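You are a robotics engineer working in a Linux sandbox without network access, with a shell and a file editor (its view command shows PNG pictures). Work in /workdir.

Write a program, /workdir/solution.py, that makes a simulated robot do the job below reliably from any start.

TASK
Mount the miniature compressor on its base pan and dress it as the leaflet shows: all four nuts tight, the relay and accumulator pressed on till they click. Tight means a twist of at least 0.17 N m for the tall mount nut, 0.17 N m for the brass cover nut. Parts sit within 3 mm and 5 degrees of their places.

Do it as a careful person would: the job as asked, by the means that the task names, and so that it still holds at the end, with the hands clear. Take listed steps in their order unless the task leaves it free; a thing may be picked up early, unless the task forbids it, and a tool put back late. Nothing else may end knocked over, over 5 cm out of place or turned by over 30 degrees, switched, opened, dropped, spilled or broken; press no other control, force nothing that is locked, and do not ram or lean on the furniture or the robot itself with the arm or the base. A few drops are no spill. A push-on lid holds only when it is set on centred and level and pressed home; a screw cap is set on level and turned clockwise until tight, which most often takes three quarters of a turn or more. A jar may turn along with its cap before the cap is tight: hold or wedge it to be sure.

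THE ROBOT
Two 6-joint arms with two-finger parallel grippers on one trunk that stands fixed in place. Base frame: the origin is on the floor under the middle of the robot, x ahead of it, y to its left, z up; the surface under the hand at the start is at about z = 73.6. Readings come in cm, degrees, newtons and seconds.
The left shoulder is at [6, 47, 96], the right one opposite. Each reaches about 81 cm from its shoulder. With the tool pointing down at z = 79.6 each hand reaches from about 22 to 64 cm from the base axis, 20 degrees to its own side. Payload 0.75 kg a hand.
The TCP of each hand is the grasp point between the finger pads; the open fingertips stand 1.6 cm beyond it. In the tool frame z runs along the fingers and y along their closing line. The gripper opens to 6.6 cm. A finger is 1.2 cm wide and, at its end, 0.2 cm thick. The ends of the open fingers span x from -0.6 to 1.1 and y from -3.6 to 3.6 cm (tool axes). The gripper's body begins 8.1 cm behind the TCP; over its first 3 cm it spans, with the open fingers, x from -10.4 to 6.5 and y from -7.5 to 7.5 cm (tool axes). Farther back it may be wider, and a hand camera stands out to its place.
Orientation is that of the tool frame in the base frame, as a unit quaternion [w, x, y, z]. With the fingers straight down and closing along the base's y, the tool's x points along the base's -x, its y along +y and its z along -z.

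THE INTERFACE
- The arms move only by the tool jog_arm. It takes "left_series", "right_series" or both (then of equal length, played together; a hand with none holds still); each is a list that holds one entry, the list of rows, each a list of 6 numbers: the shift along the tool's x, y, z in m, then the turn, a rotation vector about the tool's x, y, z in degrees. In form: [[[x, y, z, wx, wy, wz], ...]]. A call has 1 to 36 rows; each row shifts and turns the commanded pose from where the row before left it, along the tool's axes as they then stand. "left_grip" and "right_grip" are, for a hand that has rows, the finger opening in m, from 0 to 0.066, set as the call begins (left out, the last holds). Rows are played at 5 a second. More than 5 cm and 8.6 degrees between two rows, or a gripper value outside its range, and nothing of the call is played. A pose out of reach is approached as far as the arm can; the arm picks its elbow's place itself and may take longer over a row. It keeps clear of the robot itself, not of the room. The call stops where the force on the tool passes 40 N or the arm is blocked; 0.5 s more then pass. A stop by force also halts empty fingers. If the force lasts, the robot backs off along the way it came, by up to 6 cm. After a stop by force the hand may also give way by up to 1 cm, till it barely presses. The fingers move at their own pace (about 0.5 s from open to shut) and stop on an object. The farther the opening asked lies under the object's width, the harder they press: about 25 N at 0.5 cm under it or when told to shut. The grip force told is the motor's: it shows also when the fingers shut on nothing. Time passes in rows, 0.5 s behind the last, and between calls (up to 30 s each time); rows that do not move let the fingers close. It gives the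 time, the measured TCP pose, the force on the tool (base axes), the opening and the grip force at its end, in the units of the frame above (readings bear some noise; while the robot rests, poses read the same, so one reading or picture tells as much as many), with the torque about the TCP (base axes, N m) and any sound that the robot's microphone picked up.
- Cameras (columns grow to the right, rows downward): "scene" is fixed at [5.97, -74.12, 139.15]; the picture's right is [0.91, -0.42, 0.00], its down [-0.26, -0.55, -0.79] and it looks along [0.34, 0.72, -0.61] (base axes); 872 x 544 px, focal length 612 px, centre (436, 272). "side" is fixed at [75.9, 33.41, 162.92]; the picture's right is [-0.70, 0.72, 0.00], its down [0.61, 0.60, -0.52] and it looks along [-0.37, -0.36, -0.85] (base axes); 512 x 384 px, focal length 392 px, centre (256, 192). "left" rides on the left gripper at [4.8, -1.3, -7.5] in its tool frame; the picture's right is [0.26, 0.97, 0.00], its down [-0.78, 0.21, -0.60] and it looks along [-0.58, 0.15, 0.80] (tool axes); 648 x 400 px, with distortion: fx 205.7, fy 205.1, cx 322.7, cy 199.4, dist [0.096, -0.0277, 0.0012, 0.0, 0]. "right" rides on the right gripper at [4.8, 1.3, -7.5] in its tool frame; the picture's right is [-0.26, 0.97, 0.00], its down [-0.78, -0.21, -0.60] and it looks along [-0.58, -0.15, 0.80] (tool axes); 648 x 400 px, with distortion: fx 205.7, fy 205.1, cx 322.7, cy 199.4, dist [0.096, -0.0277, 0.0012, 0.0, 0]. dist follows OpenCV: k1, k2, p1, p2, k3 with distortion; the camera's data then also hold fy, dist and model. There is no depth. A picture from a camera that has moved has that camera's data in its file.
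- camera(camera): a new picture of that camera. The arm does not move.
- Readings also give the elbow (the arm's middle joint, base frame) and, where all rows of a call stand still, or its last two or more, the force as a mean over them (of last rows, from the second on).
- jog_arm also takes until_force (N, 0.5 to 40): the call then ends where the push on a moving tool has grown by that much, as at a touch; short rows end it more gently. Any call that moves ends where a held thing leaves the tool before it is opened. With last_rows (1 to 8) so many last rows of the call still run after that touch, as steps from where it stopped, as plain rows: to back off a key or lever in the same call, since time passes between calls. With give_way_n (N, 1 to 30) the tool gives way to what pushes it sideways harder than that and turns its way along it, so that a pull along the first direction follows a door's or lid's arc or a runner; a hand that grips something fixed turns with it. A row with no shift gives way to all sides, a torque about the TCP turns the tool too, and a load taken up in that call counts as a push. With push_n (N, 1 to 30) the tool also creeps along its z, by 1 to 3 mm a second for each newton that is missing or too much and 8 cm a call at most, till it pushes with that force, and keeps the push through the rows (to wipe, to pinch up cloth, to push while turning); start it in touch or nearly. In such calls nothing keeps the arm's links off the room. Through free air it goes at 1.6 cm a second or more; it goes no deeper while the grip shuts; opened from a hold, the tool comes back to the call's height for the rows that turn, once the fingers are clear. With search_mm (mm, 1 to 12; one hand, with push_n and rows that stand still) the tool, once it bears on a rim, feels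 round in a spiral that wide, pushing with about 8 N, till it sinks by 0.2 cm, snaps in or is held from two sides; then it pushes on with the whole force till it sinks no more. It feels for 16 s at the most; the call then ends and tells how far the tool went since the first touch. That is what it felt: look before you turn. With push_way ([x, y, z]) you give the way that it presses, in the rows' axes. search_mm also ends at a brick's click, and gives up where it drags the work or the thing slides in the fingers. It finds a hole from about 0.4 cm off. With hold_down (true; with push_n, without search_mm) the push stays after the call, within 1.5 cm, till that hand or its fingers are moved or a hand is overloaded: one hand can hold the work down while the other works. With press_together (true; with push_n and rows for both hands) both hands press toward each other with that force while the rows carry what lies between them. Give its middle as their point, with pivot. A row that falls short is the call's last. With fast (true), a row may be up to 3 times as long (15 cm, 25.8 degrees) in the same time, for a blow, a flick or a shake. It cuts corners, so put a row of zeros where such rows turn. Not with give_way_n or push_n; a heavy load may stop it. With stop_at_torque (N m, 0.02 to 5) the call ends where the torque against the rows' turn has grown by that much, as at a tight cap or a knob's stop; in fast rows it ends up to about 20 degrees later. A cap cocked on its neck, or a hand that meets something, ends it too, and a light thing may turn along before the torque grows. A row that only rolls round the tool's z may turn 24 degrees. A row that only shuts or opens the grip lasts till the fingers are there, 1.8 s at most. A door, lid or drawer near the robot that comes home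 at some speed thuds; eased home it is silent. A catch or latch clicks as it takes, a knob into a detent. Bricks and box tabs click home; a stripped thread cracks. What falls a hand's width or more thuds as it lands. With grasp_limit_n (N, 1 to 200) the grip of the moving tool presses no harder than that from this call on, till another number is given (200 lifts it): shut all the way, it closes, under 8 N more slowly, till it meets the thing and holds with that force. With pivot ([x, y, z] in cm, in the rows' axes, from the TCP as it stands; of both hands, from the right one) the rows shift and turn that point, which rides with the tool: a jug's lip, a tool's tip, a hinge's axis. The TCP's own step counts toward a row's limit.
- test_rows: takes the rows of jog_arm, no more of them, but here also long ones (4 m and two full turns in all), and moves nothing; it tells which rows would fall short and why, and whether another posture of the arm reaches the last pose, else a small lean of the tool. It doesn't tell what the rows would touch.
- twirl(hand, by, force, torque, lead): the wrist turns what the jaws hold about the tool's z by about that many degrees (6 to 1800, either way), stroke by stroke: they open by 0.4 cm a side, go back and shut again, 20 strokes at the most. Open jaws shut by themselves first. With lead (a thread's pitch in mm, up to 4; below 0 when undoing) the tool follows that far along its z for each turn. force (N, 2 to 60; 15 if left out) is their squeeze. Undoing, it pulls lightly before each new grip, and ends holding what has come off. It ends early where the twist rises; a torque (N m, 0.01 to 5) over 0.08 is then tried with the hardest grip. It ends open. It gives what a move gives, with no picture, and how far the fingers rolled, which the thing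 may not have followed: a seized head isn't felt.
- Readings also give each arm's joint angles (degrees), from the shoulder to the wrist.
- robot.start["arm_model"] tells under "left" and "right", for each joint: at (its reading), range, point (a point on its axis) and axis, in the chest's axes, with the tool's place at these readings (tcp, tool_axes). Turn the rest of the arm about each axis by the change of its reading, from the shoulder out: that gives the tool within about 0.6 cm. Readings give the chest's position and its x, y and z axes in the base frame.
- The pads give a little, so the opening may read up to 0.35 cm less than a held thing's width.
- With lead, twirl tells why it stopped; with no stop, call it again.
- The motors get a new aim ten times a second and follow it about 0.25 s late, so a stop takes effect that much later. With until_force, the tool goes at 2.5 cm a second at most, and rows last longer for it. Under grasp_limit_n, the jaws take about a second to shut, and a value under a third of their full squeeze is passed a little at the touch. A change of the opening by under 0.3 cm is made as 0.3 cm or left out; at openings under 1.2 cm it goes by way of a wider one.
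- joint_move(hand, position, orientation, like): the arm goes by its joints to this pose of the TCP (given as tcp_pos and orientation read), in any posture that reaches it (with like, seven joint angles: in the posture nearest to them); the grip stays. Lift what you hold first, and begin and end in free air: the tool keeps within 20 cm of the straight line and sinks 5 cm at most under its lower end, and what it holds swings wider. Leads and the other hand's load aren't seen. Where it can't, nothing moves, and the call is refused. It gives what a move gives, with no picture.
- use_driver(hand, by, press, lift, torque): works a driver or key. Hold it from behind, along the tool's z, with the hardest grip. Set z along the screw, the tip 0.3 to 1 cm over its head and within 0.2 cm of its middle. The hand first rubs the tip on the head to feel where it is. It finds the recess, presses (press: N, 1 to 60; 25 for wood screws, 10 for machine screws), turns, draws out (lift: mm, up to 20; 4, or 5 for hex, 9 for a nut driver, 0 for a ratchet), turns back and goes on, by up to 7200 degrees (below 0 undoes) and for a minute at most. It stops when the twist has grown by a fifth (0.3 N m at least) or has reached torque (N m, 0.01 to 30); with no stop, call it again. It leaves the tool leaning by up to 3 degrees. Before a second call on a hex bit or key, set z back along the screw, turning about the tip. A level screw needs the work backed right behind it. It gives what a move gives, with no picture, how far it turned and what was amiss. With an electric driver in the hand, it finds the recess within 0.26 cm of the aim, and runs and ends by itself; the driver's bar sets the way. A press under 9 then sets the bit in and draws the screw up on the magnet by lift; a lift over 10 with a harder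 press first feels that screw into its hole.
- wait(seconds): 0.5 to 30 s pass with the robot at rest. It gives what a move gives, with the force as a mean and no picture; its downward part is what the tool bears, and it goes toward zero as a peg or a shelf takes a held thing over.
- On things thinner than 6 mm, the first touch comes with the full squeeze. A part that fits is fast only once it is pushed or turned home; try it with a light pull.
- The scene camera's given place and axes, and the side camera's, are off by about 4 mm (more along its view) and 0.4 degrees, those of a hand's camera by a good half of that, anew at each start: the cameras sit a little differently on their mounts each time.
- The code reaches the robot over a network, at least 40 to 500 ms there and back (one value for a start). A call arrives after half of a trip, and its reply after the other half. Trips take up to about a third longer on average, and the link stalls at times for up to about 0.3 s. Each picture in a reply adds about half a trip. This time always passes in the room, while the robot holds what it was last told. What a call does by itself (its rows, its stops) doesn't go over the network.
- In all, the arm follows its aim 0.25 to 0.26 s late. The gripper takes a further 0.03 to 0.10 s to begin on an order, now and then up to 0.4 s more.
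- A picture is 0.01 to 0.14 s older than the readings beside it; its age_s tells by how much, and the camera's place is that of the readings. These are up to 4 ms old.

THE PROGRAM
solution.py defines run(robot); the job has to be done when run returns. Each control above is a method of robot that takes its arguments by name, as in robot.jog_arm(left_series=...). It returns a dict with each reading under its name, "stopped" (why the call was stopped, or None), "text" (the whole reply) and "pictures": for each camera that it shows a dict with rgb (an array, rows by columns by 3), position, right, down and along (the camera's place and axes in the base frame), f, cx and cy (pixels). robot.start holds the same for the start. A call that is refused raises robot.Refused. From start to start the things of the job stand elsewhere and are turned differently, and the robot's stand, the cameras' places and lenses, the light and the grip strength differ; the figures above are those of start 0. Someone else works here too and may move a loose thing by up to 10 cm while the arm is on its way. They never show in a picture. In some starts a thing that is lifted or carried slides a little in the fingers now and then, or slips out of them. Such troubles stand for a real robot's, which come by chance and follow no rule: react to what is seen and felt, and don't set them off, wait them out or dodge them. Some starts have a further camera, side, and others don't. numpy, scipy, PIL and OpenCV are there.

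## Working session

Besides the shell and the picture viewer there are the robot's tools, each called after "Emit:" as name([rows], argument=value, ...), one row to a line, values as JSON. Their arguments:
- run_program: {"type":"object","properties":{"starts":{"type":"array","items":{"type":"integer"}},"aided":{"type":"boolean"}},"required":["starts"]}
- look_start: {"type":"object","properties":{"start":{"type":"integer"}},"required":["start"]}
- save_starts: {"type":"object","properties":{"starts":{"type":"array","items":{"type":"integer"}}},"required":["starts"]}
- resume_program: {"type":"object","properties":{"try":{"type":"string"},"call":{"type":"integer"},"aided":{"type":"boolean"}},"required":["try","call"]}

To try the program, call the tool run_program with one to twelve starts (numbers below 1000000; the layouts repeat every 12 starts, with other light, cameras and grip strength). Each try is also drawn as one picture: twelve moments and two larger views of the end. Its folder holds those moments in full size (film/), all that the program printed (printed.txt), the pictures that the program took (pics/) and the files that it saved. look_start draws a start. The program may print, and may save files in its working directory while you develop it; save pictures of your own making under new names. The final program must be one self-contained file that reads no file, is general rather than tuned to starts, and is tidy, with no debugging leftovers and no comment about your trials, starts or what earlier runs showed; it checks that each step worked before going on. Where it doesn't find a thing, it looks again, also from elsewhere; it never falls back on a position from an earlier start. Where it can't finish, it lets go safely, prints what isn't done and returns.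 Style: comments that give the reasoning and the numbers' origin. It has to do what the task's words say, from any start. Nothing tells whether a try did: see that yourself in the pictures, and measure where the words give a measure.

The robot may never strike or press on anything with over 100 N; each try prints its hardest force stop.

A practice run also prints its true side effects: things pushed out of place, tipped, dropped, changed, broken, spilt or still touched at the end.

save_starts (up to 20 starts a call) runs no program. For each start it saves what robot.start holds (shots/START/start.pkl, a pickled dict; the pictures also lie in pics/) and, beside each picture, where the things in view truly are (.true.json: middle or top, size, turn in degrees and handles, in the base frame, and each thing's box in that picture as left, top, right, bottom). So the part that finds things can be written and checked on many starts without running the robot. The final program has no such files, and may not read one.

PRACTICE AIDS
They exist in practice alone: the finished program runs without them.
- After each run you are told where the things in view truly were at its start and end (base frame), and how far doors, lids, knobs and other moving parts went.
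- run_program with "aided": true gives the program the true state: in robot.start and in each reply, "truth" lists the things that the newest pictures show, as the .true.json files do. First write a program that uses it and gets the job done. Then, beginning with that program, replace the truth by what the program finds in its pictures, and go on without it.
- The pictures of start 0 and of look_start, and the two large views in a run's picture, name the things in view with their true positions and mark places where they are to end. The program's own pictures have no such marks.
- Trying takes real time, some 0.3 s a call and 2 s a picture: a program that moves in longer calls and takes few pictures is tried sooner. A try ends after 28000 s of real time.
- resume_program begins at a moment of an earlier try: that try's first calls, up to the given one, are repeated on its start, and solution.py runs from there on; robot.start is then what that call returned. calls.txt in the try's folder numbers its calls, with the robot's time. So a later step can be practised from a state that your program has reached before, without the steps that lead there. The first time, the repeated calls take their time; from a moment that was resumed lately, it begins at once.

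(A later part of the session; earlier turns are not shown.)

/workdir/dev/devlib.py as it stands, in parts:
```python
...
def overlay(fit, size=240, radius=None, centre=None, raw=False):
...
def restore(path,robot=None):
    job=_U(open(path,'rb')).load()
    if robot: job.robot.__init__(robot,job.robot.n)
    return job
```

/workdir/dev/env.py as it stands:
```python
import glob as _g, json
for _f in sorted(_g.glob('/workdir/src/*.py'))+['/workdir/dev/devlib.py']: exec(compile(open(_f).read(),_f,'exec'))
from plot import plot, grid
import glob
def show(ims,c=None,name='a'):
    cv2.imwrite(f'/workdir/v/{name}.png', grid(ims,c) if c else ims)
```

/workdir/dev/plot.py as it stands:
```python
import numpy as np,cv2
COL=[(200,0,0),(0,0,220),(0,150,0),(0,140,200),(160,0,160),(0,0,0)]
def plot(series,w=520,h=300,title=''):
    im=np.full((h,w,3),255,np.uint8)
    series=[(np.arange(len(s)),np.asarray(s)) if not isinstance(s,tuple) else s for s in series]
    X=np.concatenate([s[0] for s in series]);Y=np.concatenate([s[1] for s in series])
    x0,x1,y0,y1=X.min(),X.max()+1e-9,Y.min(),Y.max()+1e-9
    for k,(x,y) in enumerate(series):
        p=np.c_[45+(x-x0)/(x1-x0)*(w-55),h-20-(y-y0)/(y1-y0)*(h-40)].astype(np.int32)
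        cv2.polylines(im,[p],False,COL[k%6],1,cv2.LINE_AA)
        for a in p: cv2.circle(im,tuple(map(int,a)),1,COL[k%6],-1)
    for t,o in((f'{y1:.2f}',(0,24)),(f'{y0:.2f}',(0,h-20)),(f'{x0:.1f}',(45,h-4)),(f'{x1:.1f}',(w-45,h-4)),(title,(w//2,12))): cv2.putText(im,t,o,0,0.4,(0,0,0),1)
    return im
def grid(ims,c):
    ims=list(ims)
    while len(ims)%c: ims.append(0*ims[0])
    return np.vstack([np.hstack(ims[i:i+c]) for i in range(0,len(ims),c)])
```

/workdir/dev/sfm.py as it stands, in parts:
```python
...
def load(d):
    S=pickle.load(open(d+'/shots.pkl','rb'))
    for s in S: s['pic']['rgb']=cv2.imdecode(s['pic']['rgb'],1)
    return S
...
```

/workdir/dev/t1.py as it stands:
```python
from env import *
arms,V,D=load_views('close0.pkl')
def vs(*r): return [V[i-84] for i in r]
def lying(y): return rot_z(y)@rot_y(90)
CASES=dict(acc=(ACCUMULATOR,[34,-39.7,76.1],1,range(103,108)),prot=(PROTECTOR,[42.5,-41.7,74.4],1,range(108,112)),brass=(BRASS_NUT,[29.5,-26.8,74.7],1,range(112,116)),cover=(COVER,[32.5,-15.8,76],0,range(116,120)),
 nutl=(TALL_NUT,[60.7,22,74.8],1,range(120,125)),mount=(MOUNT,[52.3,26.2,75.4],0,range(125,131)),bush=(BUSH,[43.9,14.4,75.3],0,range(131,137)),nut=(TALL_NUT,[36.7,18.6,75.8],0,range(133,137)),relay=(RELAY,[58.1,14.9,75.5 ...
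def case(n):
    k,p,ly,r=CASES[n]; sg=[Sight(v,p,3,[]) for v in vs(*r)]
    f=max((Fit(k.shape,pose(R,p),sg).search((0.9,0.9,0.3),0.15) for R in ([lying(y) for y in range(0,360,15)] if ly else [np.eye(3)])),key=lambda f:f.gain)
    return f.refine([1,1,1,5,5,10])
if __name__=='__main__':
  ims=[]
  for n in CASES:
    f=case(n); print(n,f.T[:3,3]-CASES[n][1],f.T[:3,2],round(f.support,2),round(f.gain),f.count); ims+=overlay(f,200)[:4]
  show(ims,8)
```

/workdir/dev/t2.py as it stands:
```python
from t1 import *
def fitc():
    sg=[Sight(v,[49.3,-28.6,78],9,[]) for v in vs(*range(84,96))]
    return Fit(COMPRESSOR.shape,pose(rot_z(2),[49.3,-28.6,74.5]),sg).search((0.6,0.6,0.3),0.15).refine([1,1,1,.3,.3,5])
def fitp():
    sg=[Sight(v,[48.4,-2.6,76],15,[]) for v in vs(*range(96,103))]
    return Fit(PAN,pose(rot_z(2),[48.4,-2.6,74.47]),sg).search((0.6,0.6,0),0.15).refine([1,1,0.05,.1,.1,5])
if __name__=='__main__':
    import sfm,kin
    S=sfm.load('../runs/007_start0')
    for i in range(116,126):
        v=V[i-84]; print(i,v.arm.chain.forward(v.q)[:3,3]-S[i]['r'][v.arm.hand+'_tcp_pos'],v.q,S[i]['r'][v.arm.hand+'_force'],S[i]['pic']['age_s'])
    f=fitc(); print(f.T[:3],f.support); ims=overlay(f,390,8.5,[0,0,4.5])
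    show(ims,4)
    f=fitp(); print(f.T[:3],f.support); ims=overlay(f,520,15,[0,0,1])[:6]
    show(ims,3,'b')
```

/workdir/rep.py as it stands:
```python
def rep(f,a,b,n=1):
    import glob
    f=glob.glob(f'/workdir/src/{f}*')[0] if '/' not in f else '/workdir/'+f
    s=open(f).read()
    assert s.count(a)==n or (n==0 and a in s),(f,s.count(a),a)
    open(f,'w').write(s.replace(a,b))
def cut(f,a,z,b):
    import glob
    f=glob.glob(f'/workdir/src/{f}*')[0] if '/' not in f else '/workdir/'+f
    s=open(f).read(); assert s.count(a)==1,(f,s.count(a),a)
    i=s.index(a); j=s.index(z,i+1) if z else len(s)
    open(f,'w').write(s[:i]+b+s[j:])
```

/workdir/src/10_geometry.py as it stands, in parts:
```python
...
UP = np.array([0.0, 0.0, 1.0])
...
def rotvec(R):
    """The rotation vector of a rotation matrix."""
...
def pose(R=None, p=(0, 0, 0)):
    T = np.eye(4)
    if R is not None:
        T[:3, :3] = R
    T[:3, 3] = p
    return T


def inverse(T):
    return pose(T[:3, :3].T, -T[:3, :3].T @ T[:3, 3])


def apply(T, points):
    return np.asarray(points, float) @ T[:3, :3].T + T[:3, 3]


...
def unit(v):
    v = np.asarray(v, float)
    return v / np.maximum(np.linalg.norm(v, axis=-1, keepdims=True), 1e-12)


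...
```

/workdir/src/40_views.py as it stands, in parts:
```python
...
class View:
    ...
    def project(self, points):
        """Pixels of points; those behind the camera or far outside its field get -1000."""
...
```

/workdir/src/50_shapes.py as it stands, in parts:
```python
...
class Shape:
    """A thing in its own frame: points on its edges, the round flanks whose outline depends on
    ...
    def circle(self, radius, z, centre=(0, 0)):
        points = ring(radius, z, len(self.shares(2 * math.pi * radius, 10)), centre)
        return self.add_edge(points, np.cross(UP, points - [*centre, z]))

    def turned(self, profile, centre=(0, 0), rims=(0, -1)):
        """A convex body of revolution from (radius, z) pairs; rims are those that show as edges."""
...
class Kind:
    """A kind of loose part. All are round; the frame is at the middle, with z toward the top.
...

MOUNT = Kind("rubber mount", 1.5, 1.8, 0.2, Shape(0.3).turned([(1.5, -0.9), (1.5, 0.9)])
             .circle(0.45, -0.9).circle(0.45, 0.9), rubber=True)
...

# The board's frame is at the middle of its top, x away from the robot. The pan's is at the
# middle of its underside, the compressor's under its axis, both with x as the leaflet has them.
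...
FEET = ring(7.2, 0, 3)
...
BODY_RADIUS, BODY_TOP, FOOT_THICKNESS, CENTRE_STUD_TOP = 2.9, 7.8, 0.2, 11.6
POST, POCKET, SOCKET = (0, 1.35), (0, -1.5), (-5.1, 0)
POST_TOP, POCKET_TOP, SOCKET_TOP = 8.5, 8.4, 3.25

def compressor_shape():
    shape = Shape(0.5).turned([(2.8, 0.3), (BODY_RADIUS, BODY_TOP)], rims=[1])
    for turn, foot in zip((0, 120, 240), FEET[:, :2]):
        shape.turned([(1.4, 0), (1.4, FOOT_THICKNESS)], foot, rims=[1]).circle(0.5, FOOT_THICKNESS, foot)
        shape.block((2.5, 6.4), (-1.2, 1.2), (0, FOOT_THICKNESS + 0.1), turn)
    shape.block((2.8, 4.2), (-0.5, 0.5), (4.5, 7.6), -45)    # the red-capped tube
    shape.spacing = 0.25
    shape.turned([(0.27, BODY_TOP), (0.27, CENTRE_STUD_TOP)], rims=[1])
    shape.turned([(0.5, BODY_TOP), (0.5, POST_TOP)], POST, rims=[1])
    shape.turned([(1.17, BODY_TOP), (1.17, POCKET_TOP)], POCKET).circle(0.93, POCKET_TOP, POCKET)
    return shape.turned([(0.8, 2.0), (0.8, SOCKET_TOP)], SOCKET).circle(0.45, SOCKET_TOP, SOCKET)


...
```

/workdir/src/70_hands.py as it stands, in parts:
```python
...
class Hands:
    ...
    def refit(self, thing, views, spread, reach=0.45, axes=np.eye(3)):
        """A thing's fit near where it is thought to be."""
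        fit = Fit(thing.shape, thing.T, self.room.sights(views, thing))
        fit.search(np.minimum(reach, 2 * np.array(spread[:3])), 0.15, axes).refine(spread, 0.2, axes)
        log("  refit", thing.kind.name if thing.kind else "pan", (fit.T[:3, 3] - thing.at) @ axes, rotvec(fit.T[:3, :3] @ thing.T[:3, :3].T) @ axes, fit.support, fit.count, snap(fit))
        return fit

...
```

View /workdir/v/a.png

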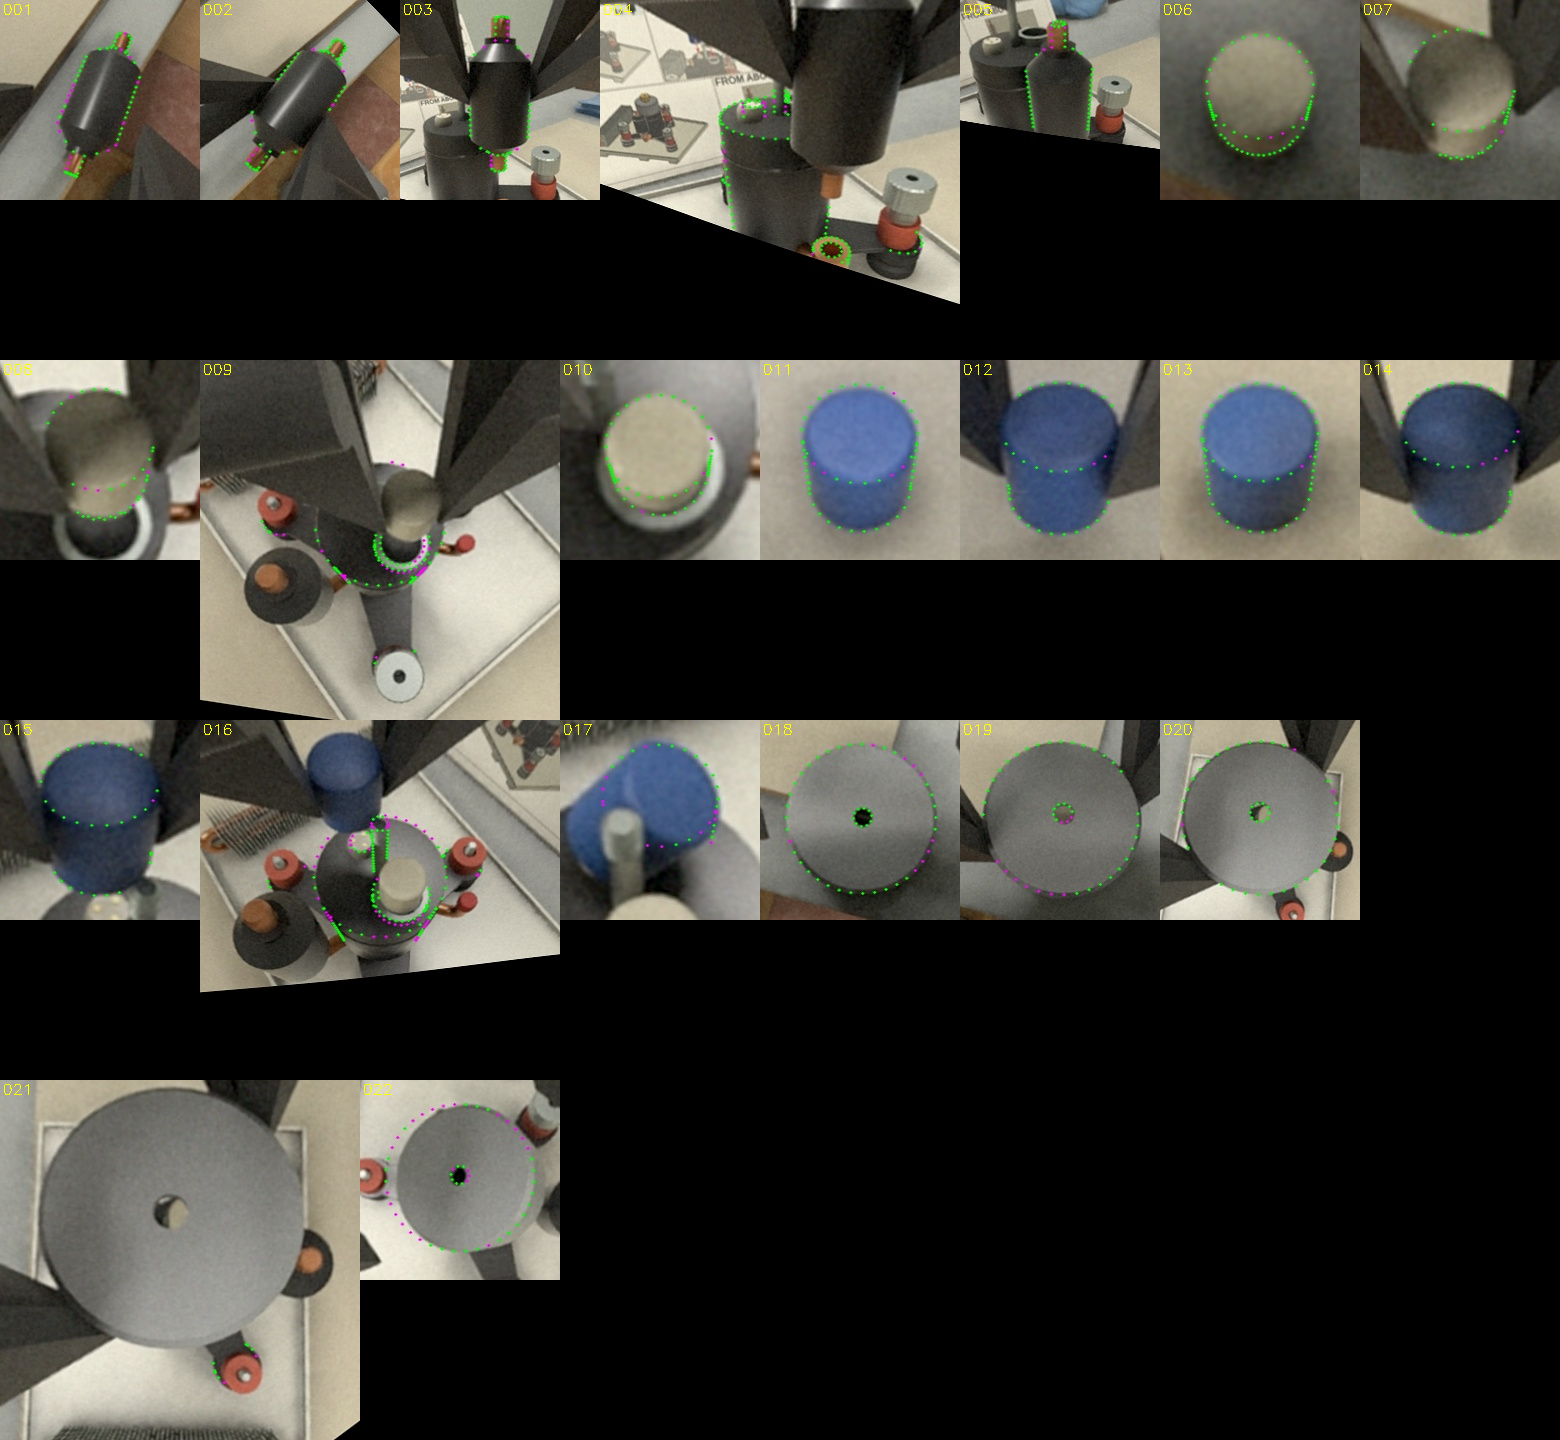

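```bash
cd /workdir/dev; python3 -c "
from env import *
D=np.array(pickle.load(open('../runs/018_start7/d.pkl','rb')))
for j in range(6):
    p=np.polyfit(D[:,0,j],D[:,1,j],1); print(j,p[0]*57.3,p[1],np.std(D[:,1,j]-np.polyval(p,D[:,0,j])),D[:,0,j].std())
"
```

```text
0 62.90536140660236 0.09791595821276382 0.3706482469505172 0.4779077485131504
1 148.08794985599755 2.7178823251354203 2.62930032847578 1.1402183761687859
2 31.60034410750372 0.41966568612050587 1.6736057222302636 1.0073752433380865
3 84.3523214883172 -0.17773247129426883 0.1714776377060162 0.37759608249609705
4 12.664855829357364 -0.3351864393844481 1.1703844194745574 0.5389930526195508
5 6.670332980834916 0.020874950471758358 0.038684400039235504 0.6788208411492224
```

```bash
cd /workdir/dev; cat > t6.py <<'EOF'
from t2 import *
def heat(fit,centre,rr,zz,title,px=60):
    rs=np.arange(rr[0],rr[1],1/px); zs=np.arange(zz[1],zz[0],-1/px); Rr,Z=np.meshgrid(rs,zs)
    acc=np.zeros(Rr.shape); n=np.zeros(Rr.shape)
    for s in fit.sights:
        v=s.view; im=cv2.GaussianBlur(cv2.resize(v.rgb,None,fx=3,fy=3,interpolation=cv2.INTER_CUBIC).astype(np.float32),(0,0),1.2)
        gx,gy=cv2.Sobel(im,-1,1,0),cv2.Sobel(im,-1,0,1); g=np.sqrt((gx**2+gy**2).sum(2)); g=(g/(cv2.dilate(g,np.ones((7,7)))+12))**4
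        for a in np.radians(np.arange(0,360,10)):
            uv=v.project(apply(fit.T,np.stack([centre[0]+Rr*np.cos(a),centre[1]+Rr*np.sin(a),Z],-1)))
            acc+=cv2.remap(g,(uv*3+1).astype(np.float32),None,1); n+=1
    h=acc/n; mx=(h==ndimage.maximum_filter(h,px//4))
    pk=sorted(zip(-h[mx],Rr[mx],Z[mx]))[:5]
    print(title,' '.join(f'(r{r:.2f} z{z:.2f} {-s:.2f})' for s,r,z in pk))
    im=cv2.applyColorMap((255*(h-h.min())/np.ptp(h)).astype(np.uint8),cv2.COLORMAP_INFERNO); cv2.putText(im,title,(2,12),0,0.4,(255,255,255))
    return cv2.copyMakeBorder(im,0,560-im.shape[0],0,4,0)
if __name__=='__main__':
    f=fitc(); ims=[heat(f,(0,0),(0.1,3.3),(5,12),'body'),heat(f,POST,(0.1,1.2),(7,9.5),'post'),heat(f,POCKET,(0.1,1.6),(7,9.5),'pocket'),heat(f,SOCKET,(0.1,1.2),(1,4),'socket'),heat(f,FEET[1],(0.1,1.8),(-.5,1),'foot')]
    for n in CASES:
        k=CASES[n][0]; ims.append(heat(case(n),(0,0),(0.1,k.radius+.4),(-k.height/2-.4,k.height/2+.4),n))
    f=case('acc'); a=np.hstack(overlay(f,320,5,raw=True)); b=np.hstack(ims)
    show(np.vstack([cv2.copyMakeBorder(b,0,0,0,max(0,1600-b.shape[1]),0)[:,:1600],a]))
EOF
python3 t6.py
```

```text
body (r2.85 z7.78 0.32) (r0.20 z11.65 0.30) (r0.32 z10.88 0.24) (r0.32 z11.33 0.23) (r0.30 z9.37 0.19)
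post (r0.42 z8.48 0.26) (r0.60 z8.53 0.21) (r0.50 z8.12 0.18) (r0.25 z9.32 0.16) (r0.10 z8.32 0.16)
pocket (r0.85 z8.42 0.56) (r1.15 z8.40 0.50) (r1.05 z7.75 0.22) (r0.70 z8.92 0.19) (r0.10 z8.72 0.19)
socket (r0.45 z3.32 0.24) (r0.83 z3.33 0.23) (r0.65 z3.05 0.16) (r0.10 z2.70 0.16) (r0.50 z3.73 0.16)
foot (r0.47 z0.17 0.31) (r1.37 z0.33 0.25) (r1.42 z0.13 0.23) (r0.13 z0.87 0.14) (r0.10 z-0.33 0.11)
acc (r0.13 z-3.53 0.29) (r0.13 z-4.05 0.27) (r0.38 z-4.05 0.26) (r0.38 z-3.82 0.26) (r0.10 z3.25 0.25)
prot (r0.10 z-1.38 0.40) (r0.83 z0.97 0.29) (r0.10 z-1.12 0.28) (r0.87 z-0.60 0.25) (r0.72 z-1.00 0.23)
brass (r0.53 z-0.25 0.26) (r0.22 z-0.22 0.24) (r0.10 z-0.70 0.23) (r1.17 z0.78 0.23) (r0.10 z0.38 0.22)
cover (r0.33 z1.52 0.64) (r0.10 z0.80 0.30) (r2.90 z1.30 0.22) (r2.70 z1.55 0.15) (r3.18 z0.83 0.09)
nutl (r0.15 z0.15 0.25) (r0.10 z-1.40 0.24) (r0.35 z0.62 0.22) (r0.78 z-1.28 0.21) (r0.20 z-1.25 0.21)
mount (r1.48 z0.90 0.37) (r0.43 z0.92 0.33) (r1.50 z-0.87 0.23) (r1.73 z0.40 0.15) (r0.22 z-0.23 0.11)
bush (r0.42 z0.78 0.35) (r1.10 z0.78 0.29) (r0.10 z1.03 0.24) (r1.13 z-0.75 0.22) (r0.75 z1.05 0.18)
nut (r0.30 z1.32 0.43) (r1.17 z1.30 0.26) (r0.15 z0.18 0.24) (r0.10 z0.33 0.24) (r0.53 z0.70 0.15)
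relay (r0.98 z1.00 0.19) (r0.10 z-0.05 0.17) (r1.10 z-0.87 0.16) (r1.43 z-1.13 0.12) (r0.77 z-1.45 0.11)
```

View /workdir/v/a.png

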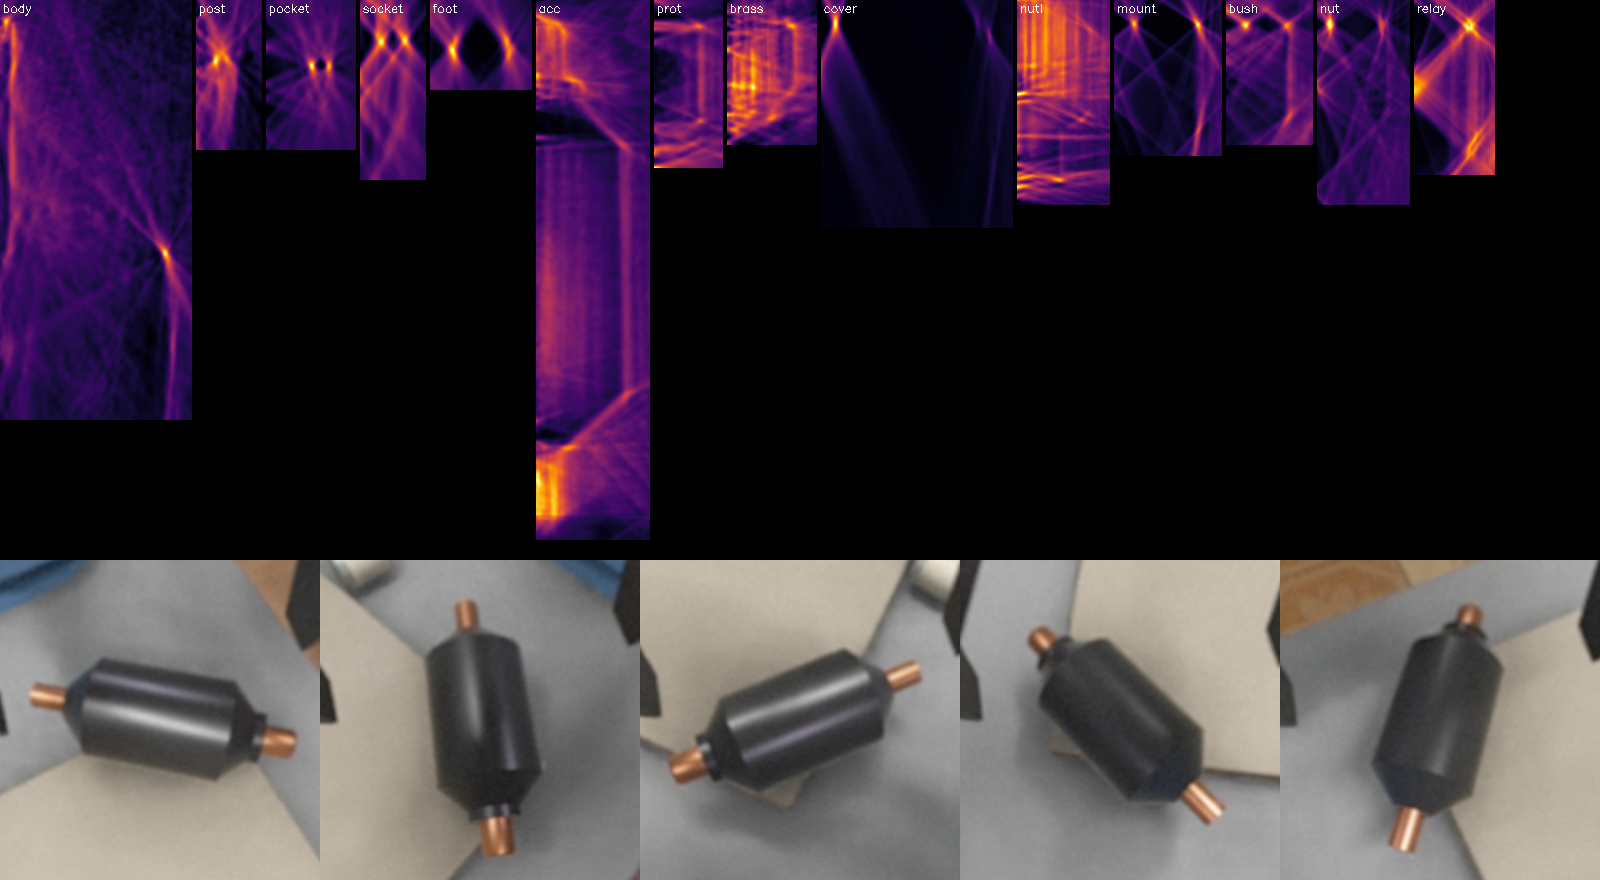

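```bash
cd /workdir/dev; cat > t7.py <<'EOF'
from t2 import *
def side(T,v,r,h,px):
    e=apply(inverse(T),v.eye); u=unit(np.cross(UP,e))
    Z,X=np.meshgrid(np.arange(-h,h,1/px),np.arange(-r,r,1/px))
    im=cv2.remap(v.rgb,v.project(apply(T,X[...,None]*u+Z[...,None]*UP)).astype(np.float32),None,cv2.INTER_CUBIC)[...,::-1]
    im=(255*(im/255.)**0.7).astype(np.uint8).copy()
    for z in np.arange(-5,5.1,0.5):
        for x in np.arange(-2,2.1,0.5): cv2.circle(im,(int((z+h)*px),int((x+r)*px)),1 if z%1 or x%1 else 2,(0,255,0),-1)
    return im
def best(f): return sorted([s.view for s in f.sights],key=lambda v:abs(unit(apply(inverse(f.T),v.eye))[2]))
f=case('acc'); a=np.hstack([side(f.T,v,2,5,70) for v in best(f)[:2]])
ims=[]
for n in ('prot','brass','nutl'):
    f=case(n); ims+=[side(f.T,v,1.75,1.75,100) for v in best(f)[:2 if n=='prot' else 1]]
import glob
fs=sorted(glob.glob('../runs/018_start7/pics/*.png')); print([os.path.basename(x) for x in fs])
show(np.vstack([a,np.hstack(ims)]))
EOF
python3 t7.py
```

```text
['476_right.png', '482_right.png', '484_right.png', '511_right.png', '514_right.png', '519_right.png', '521_right.png', '541_right.png', '545_left.png', '556_left.png', '566_right.png', '574_right.png', '576_right.png', '602_right.png', '605_right.png', '613_right.png', '615_right.png', '636_right.png']
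```

View /workdir/v/a.png

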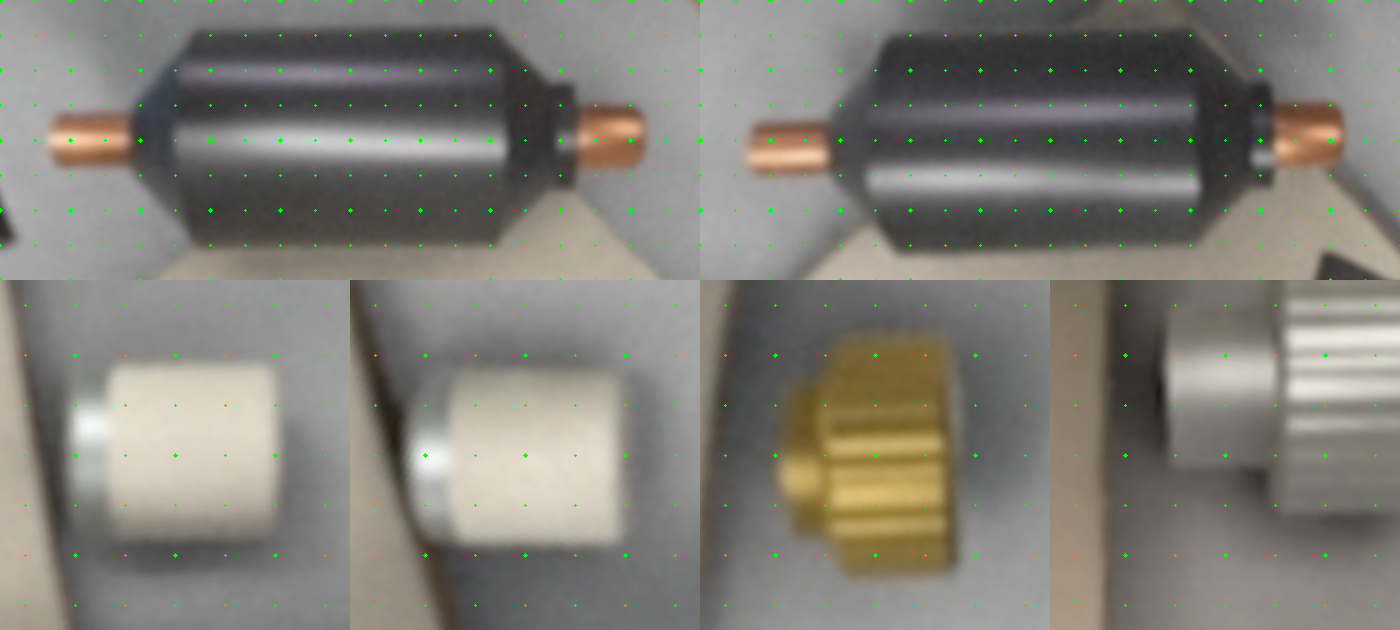

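```bash
cd /workdir; python3 - <<'EOF'
from rep import *
cut('50','MOUNT = Kind(',"# The board's frame",'''MOUNT = Kind("rubber mount", 1.5, 1.8, 0.2, Shape(0.3).turned([(1.49, -0.9), (1.49, 0.9)])
             .circle(0.44, -0.9).circle(0.44, 0.9), rubber=True)
BUSH = Kind("red bush", 1.15, 1.6, 0.25, Shape(0.25).turned([(1.13, -0.78), (1.13, 0.78)])
            .circle(0.43, -0.78).circle(0.43, 0.78), rubber=True)
TALL_NUT = Kind("tall nut", 1.25, 2.6, 0.8, Shape(0.25).turned([(0.8, -1.3), (0.8, -0.2)])
                .turned([(1.21, -0.2), (1.21, 1.28)]).circle(0.31, -1.3).circle(0.31, 1.3))
BRASS_NUT = Kind("brass nut", 1.2, 1.6, 0.35, Shape(0.25).turned([(0.7, -0.8), (0.7, -0.38)])
                 .turned([(1.18, -0.38), (1.18, 0.78)]).circle(0.26, -0.8).circle(0.26, 0.8))
PROTECTOR = Kind("protector", 0.85, 2.0, 0.45, Shape(0.2).turned([(0.78, -1.0), (0.78, -0.62)], rims=[0])
                 .turned([(0.85, -0.62), (0.85, 0.98)]))
RELAY = Kind("relay", 1.05, 2.1, 0.3, Shape(0.25).turned([(1.05, -1.05), (1.05, 0.93), (0.93, 1.05)], rims=[0, 1])
             .circle(0.55, -1.05))
COVER = Kind("cover", 2.9, 3.0, 0.3, Shape(0.45).turned([(2.9, -1.5), (2.9, 1.3), (2.7, 1.5)], rims=[0, 1])
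             .circle(0.33, 1.5))
# The accumulator's lower end is the one with the collar and the thicker tube.
ACCUMULATOR = Kind("accumulator", 1.6, 8.2, 0.5, Shape(0.15).turned([(0.42, -4.1), (0.42, -3.1)], rims=[0])
                   .turned([(0.72, -3.1), (0.72, -2.85)], rims=[0])
                   .turned([(0.62, -2.85), (1.57, -2.1), (1.57, 2.15), (0.45, 3.0)], rims=[])
                   .turned([(0.35, 3.0), (0.35, 4.1)]))

''')
rep('50','= 8.5, 8.4, 3.25','= 8.5, 8.4, 3.3')
rep('50','(BODY_RADIUS, BODY_TOP)], rims=[1]','(2.87, BODY_TOP)], rims=[1]')
rep('50','[(1.17, BODY_TOP), (1.17, POCKET_TOP)], POCKET).circle(0.93,','[(1.13, BODY_TOP), (1.13, POCKET_TOP)], POCKET, rims=[1]).circle(0.86,')
rep('50','[(0.8, 2.0), (0.8, SOCKET_TOP)], SOCKET)','[(0.8, 2.0), (0.8, SOCKET_TOP)], SOCKET, rims=[1])')
rep('50','.circle(0.5, FOOT_THICKNESS, foot)','.circle(0.47, FOOT_THICKNESS, foot)')
EOF
cat >> dev/env.py <<'EOF'
def view_from(J,path,opening):
    j=json.load(open('/workdir/runs/'+path+'.json')); j['rgb']=cv2.imread('/workdir/runs/'+path+'.png')[...,::-1]
    a=J.arms['right' in path]; a.opening=opening
    u,_,vt=np.linalg.svd(np.column_stack([j["right"],j["down"],j["along"]]))
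    return View(a,j,pose(u@vt,j['position']))
EOF
cd dev; cat > t8.py <<'EOF'
from env import *
J=restore('../runs/018_start7/ck_524.pkl'); R=J.room; c=R.parts[0]; ims=[]
for n,o in (('484',3.05),('521',1.54),('576',1.96)):
    v=view_from(J,f'018_start7/pics/{n}_right',o)
    Jn=restore('../runs/018_start7/ck_%d.pkl'%{'484':435,'521':471,'576':524}[n]); c=Jn.room.parts[0]
    for sp in ([.3,.3,.02,.05,.05,1],[.3,.3,.3,2,2,2]):
        f=Jn.refit(c,[v],sp); ims+=overlay(f,500,5,[0,0,8]); print(apply(inverse(R.pan.T),f.T[:3,3]),rotvec(inverse(R.pan.T)@f.T))
show(ims[::2]+ims[1::2],3)
EOF
python3 t8.py
```

```text
  refit compressor [-0.02  0.05  0.  ] [-0.   0.   0.3] 0.65 120 snap1
[-1.08 -1.63  3.14] [-0.08  0.06  0.66]
  refit compressor [-0.04  0.01  0.  ] [-0.46  0.23  0.04] 0.67 118 snap2
[-1.09 -1.67  3.14] [-0.58  0.16  0.4 ]
  refit compressor [-0.04 -0.03  0.  ] [-0.   -0.   -0.09] 0.62 93 snap3
[-1.06 -1.63  3.14] [-0.09  0.06  0.46]
  refit compressor [-0.02 -0.13  0.  ] [-0.88 -0.22  0.02] 0.69 92 snap4
[-1.01 -1.72  3.14] [-0.87 -0.38  0.57]
  refit compressor [-0.04 -0.03 -0.  ] [-0.   -0.   -0.33] 0.60 142 snap5
[-1.05 -1.6   3.14] [-0.08  0.06 -0.06]
  refit compressor [-0.04 -0.04 -0.01] [-0.1   0.04 -0.46] 0.60 141 snap6
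[-1.05 -1.61  3.13] [-0.19  0.07 -0.18]
```

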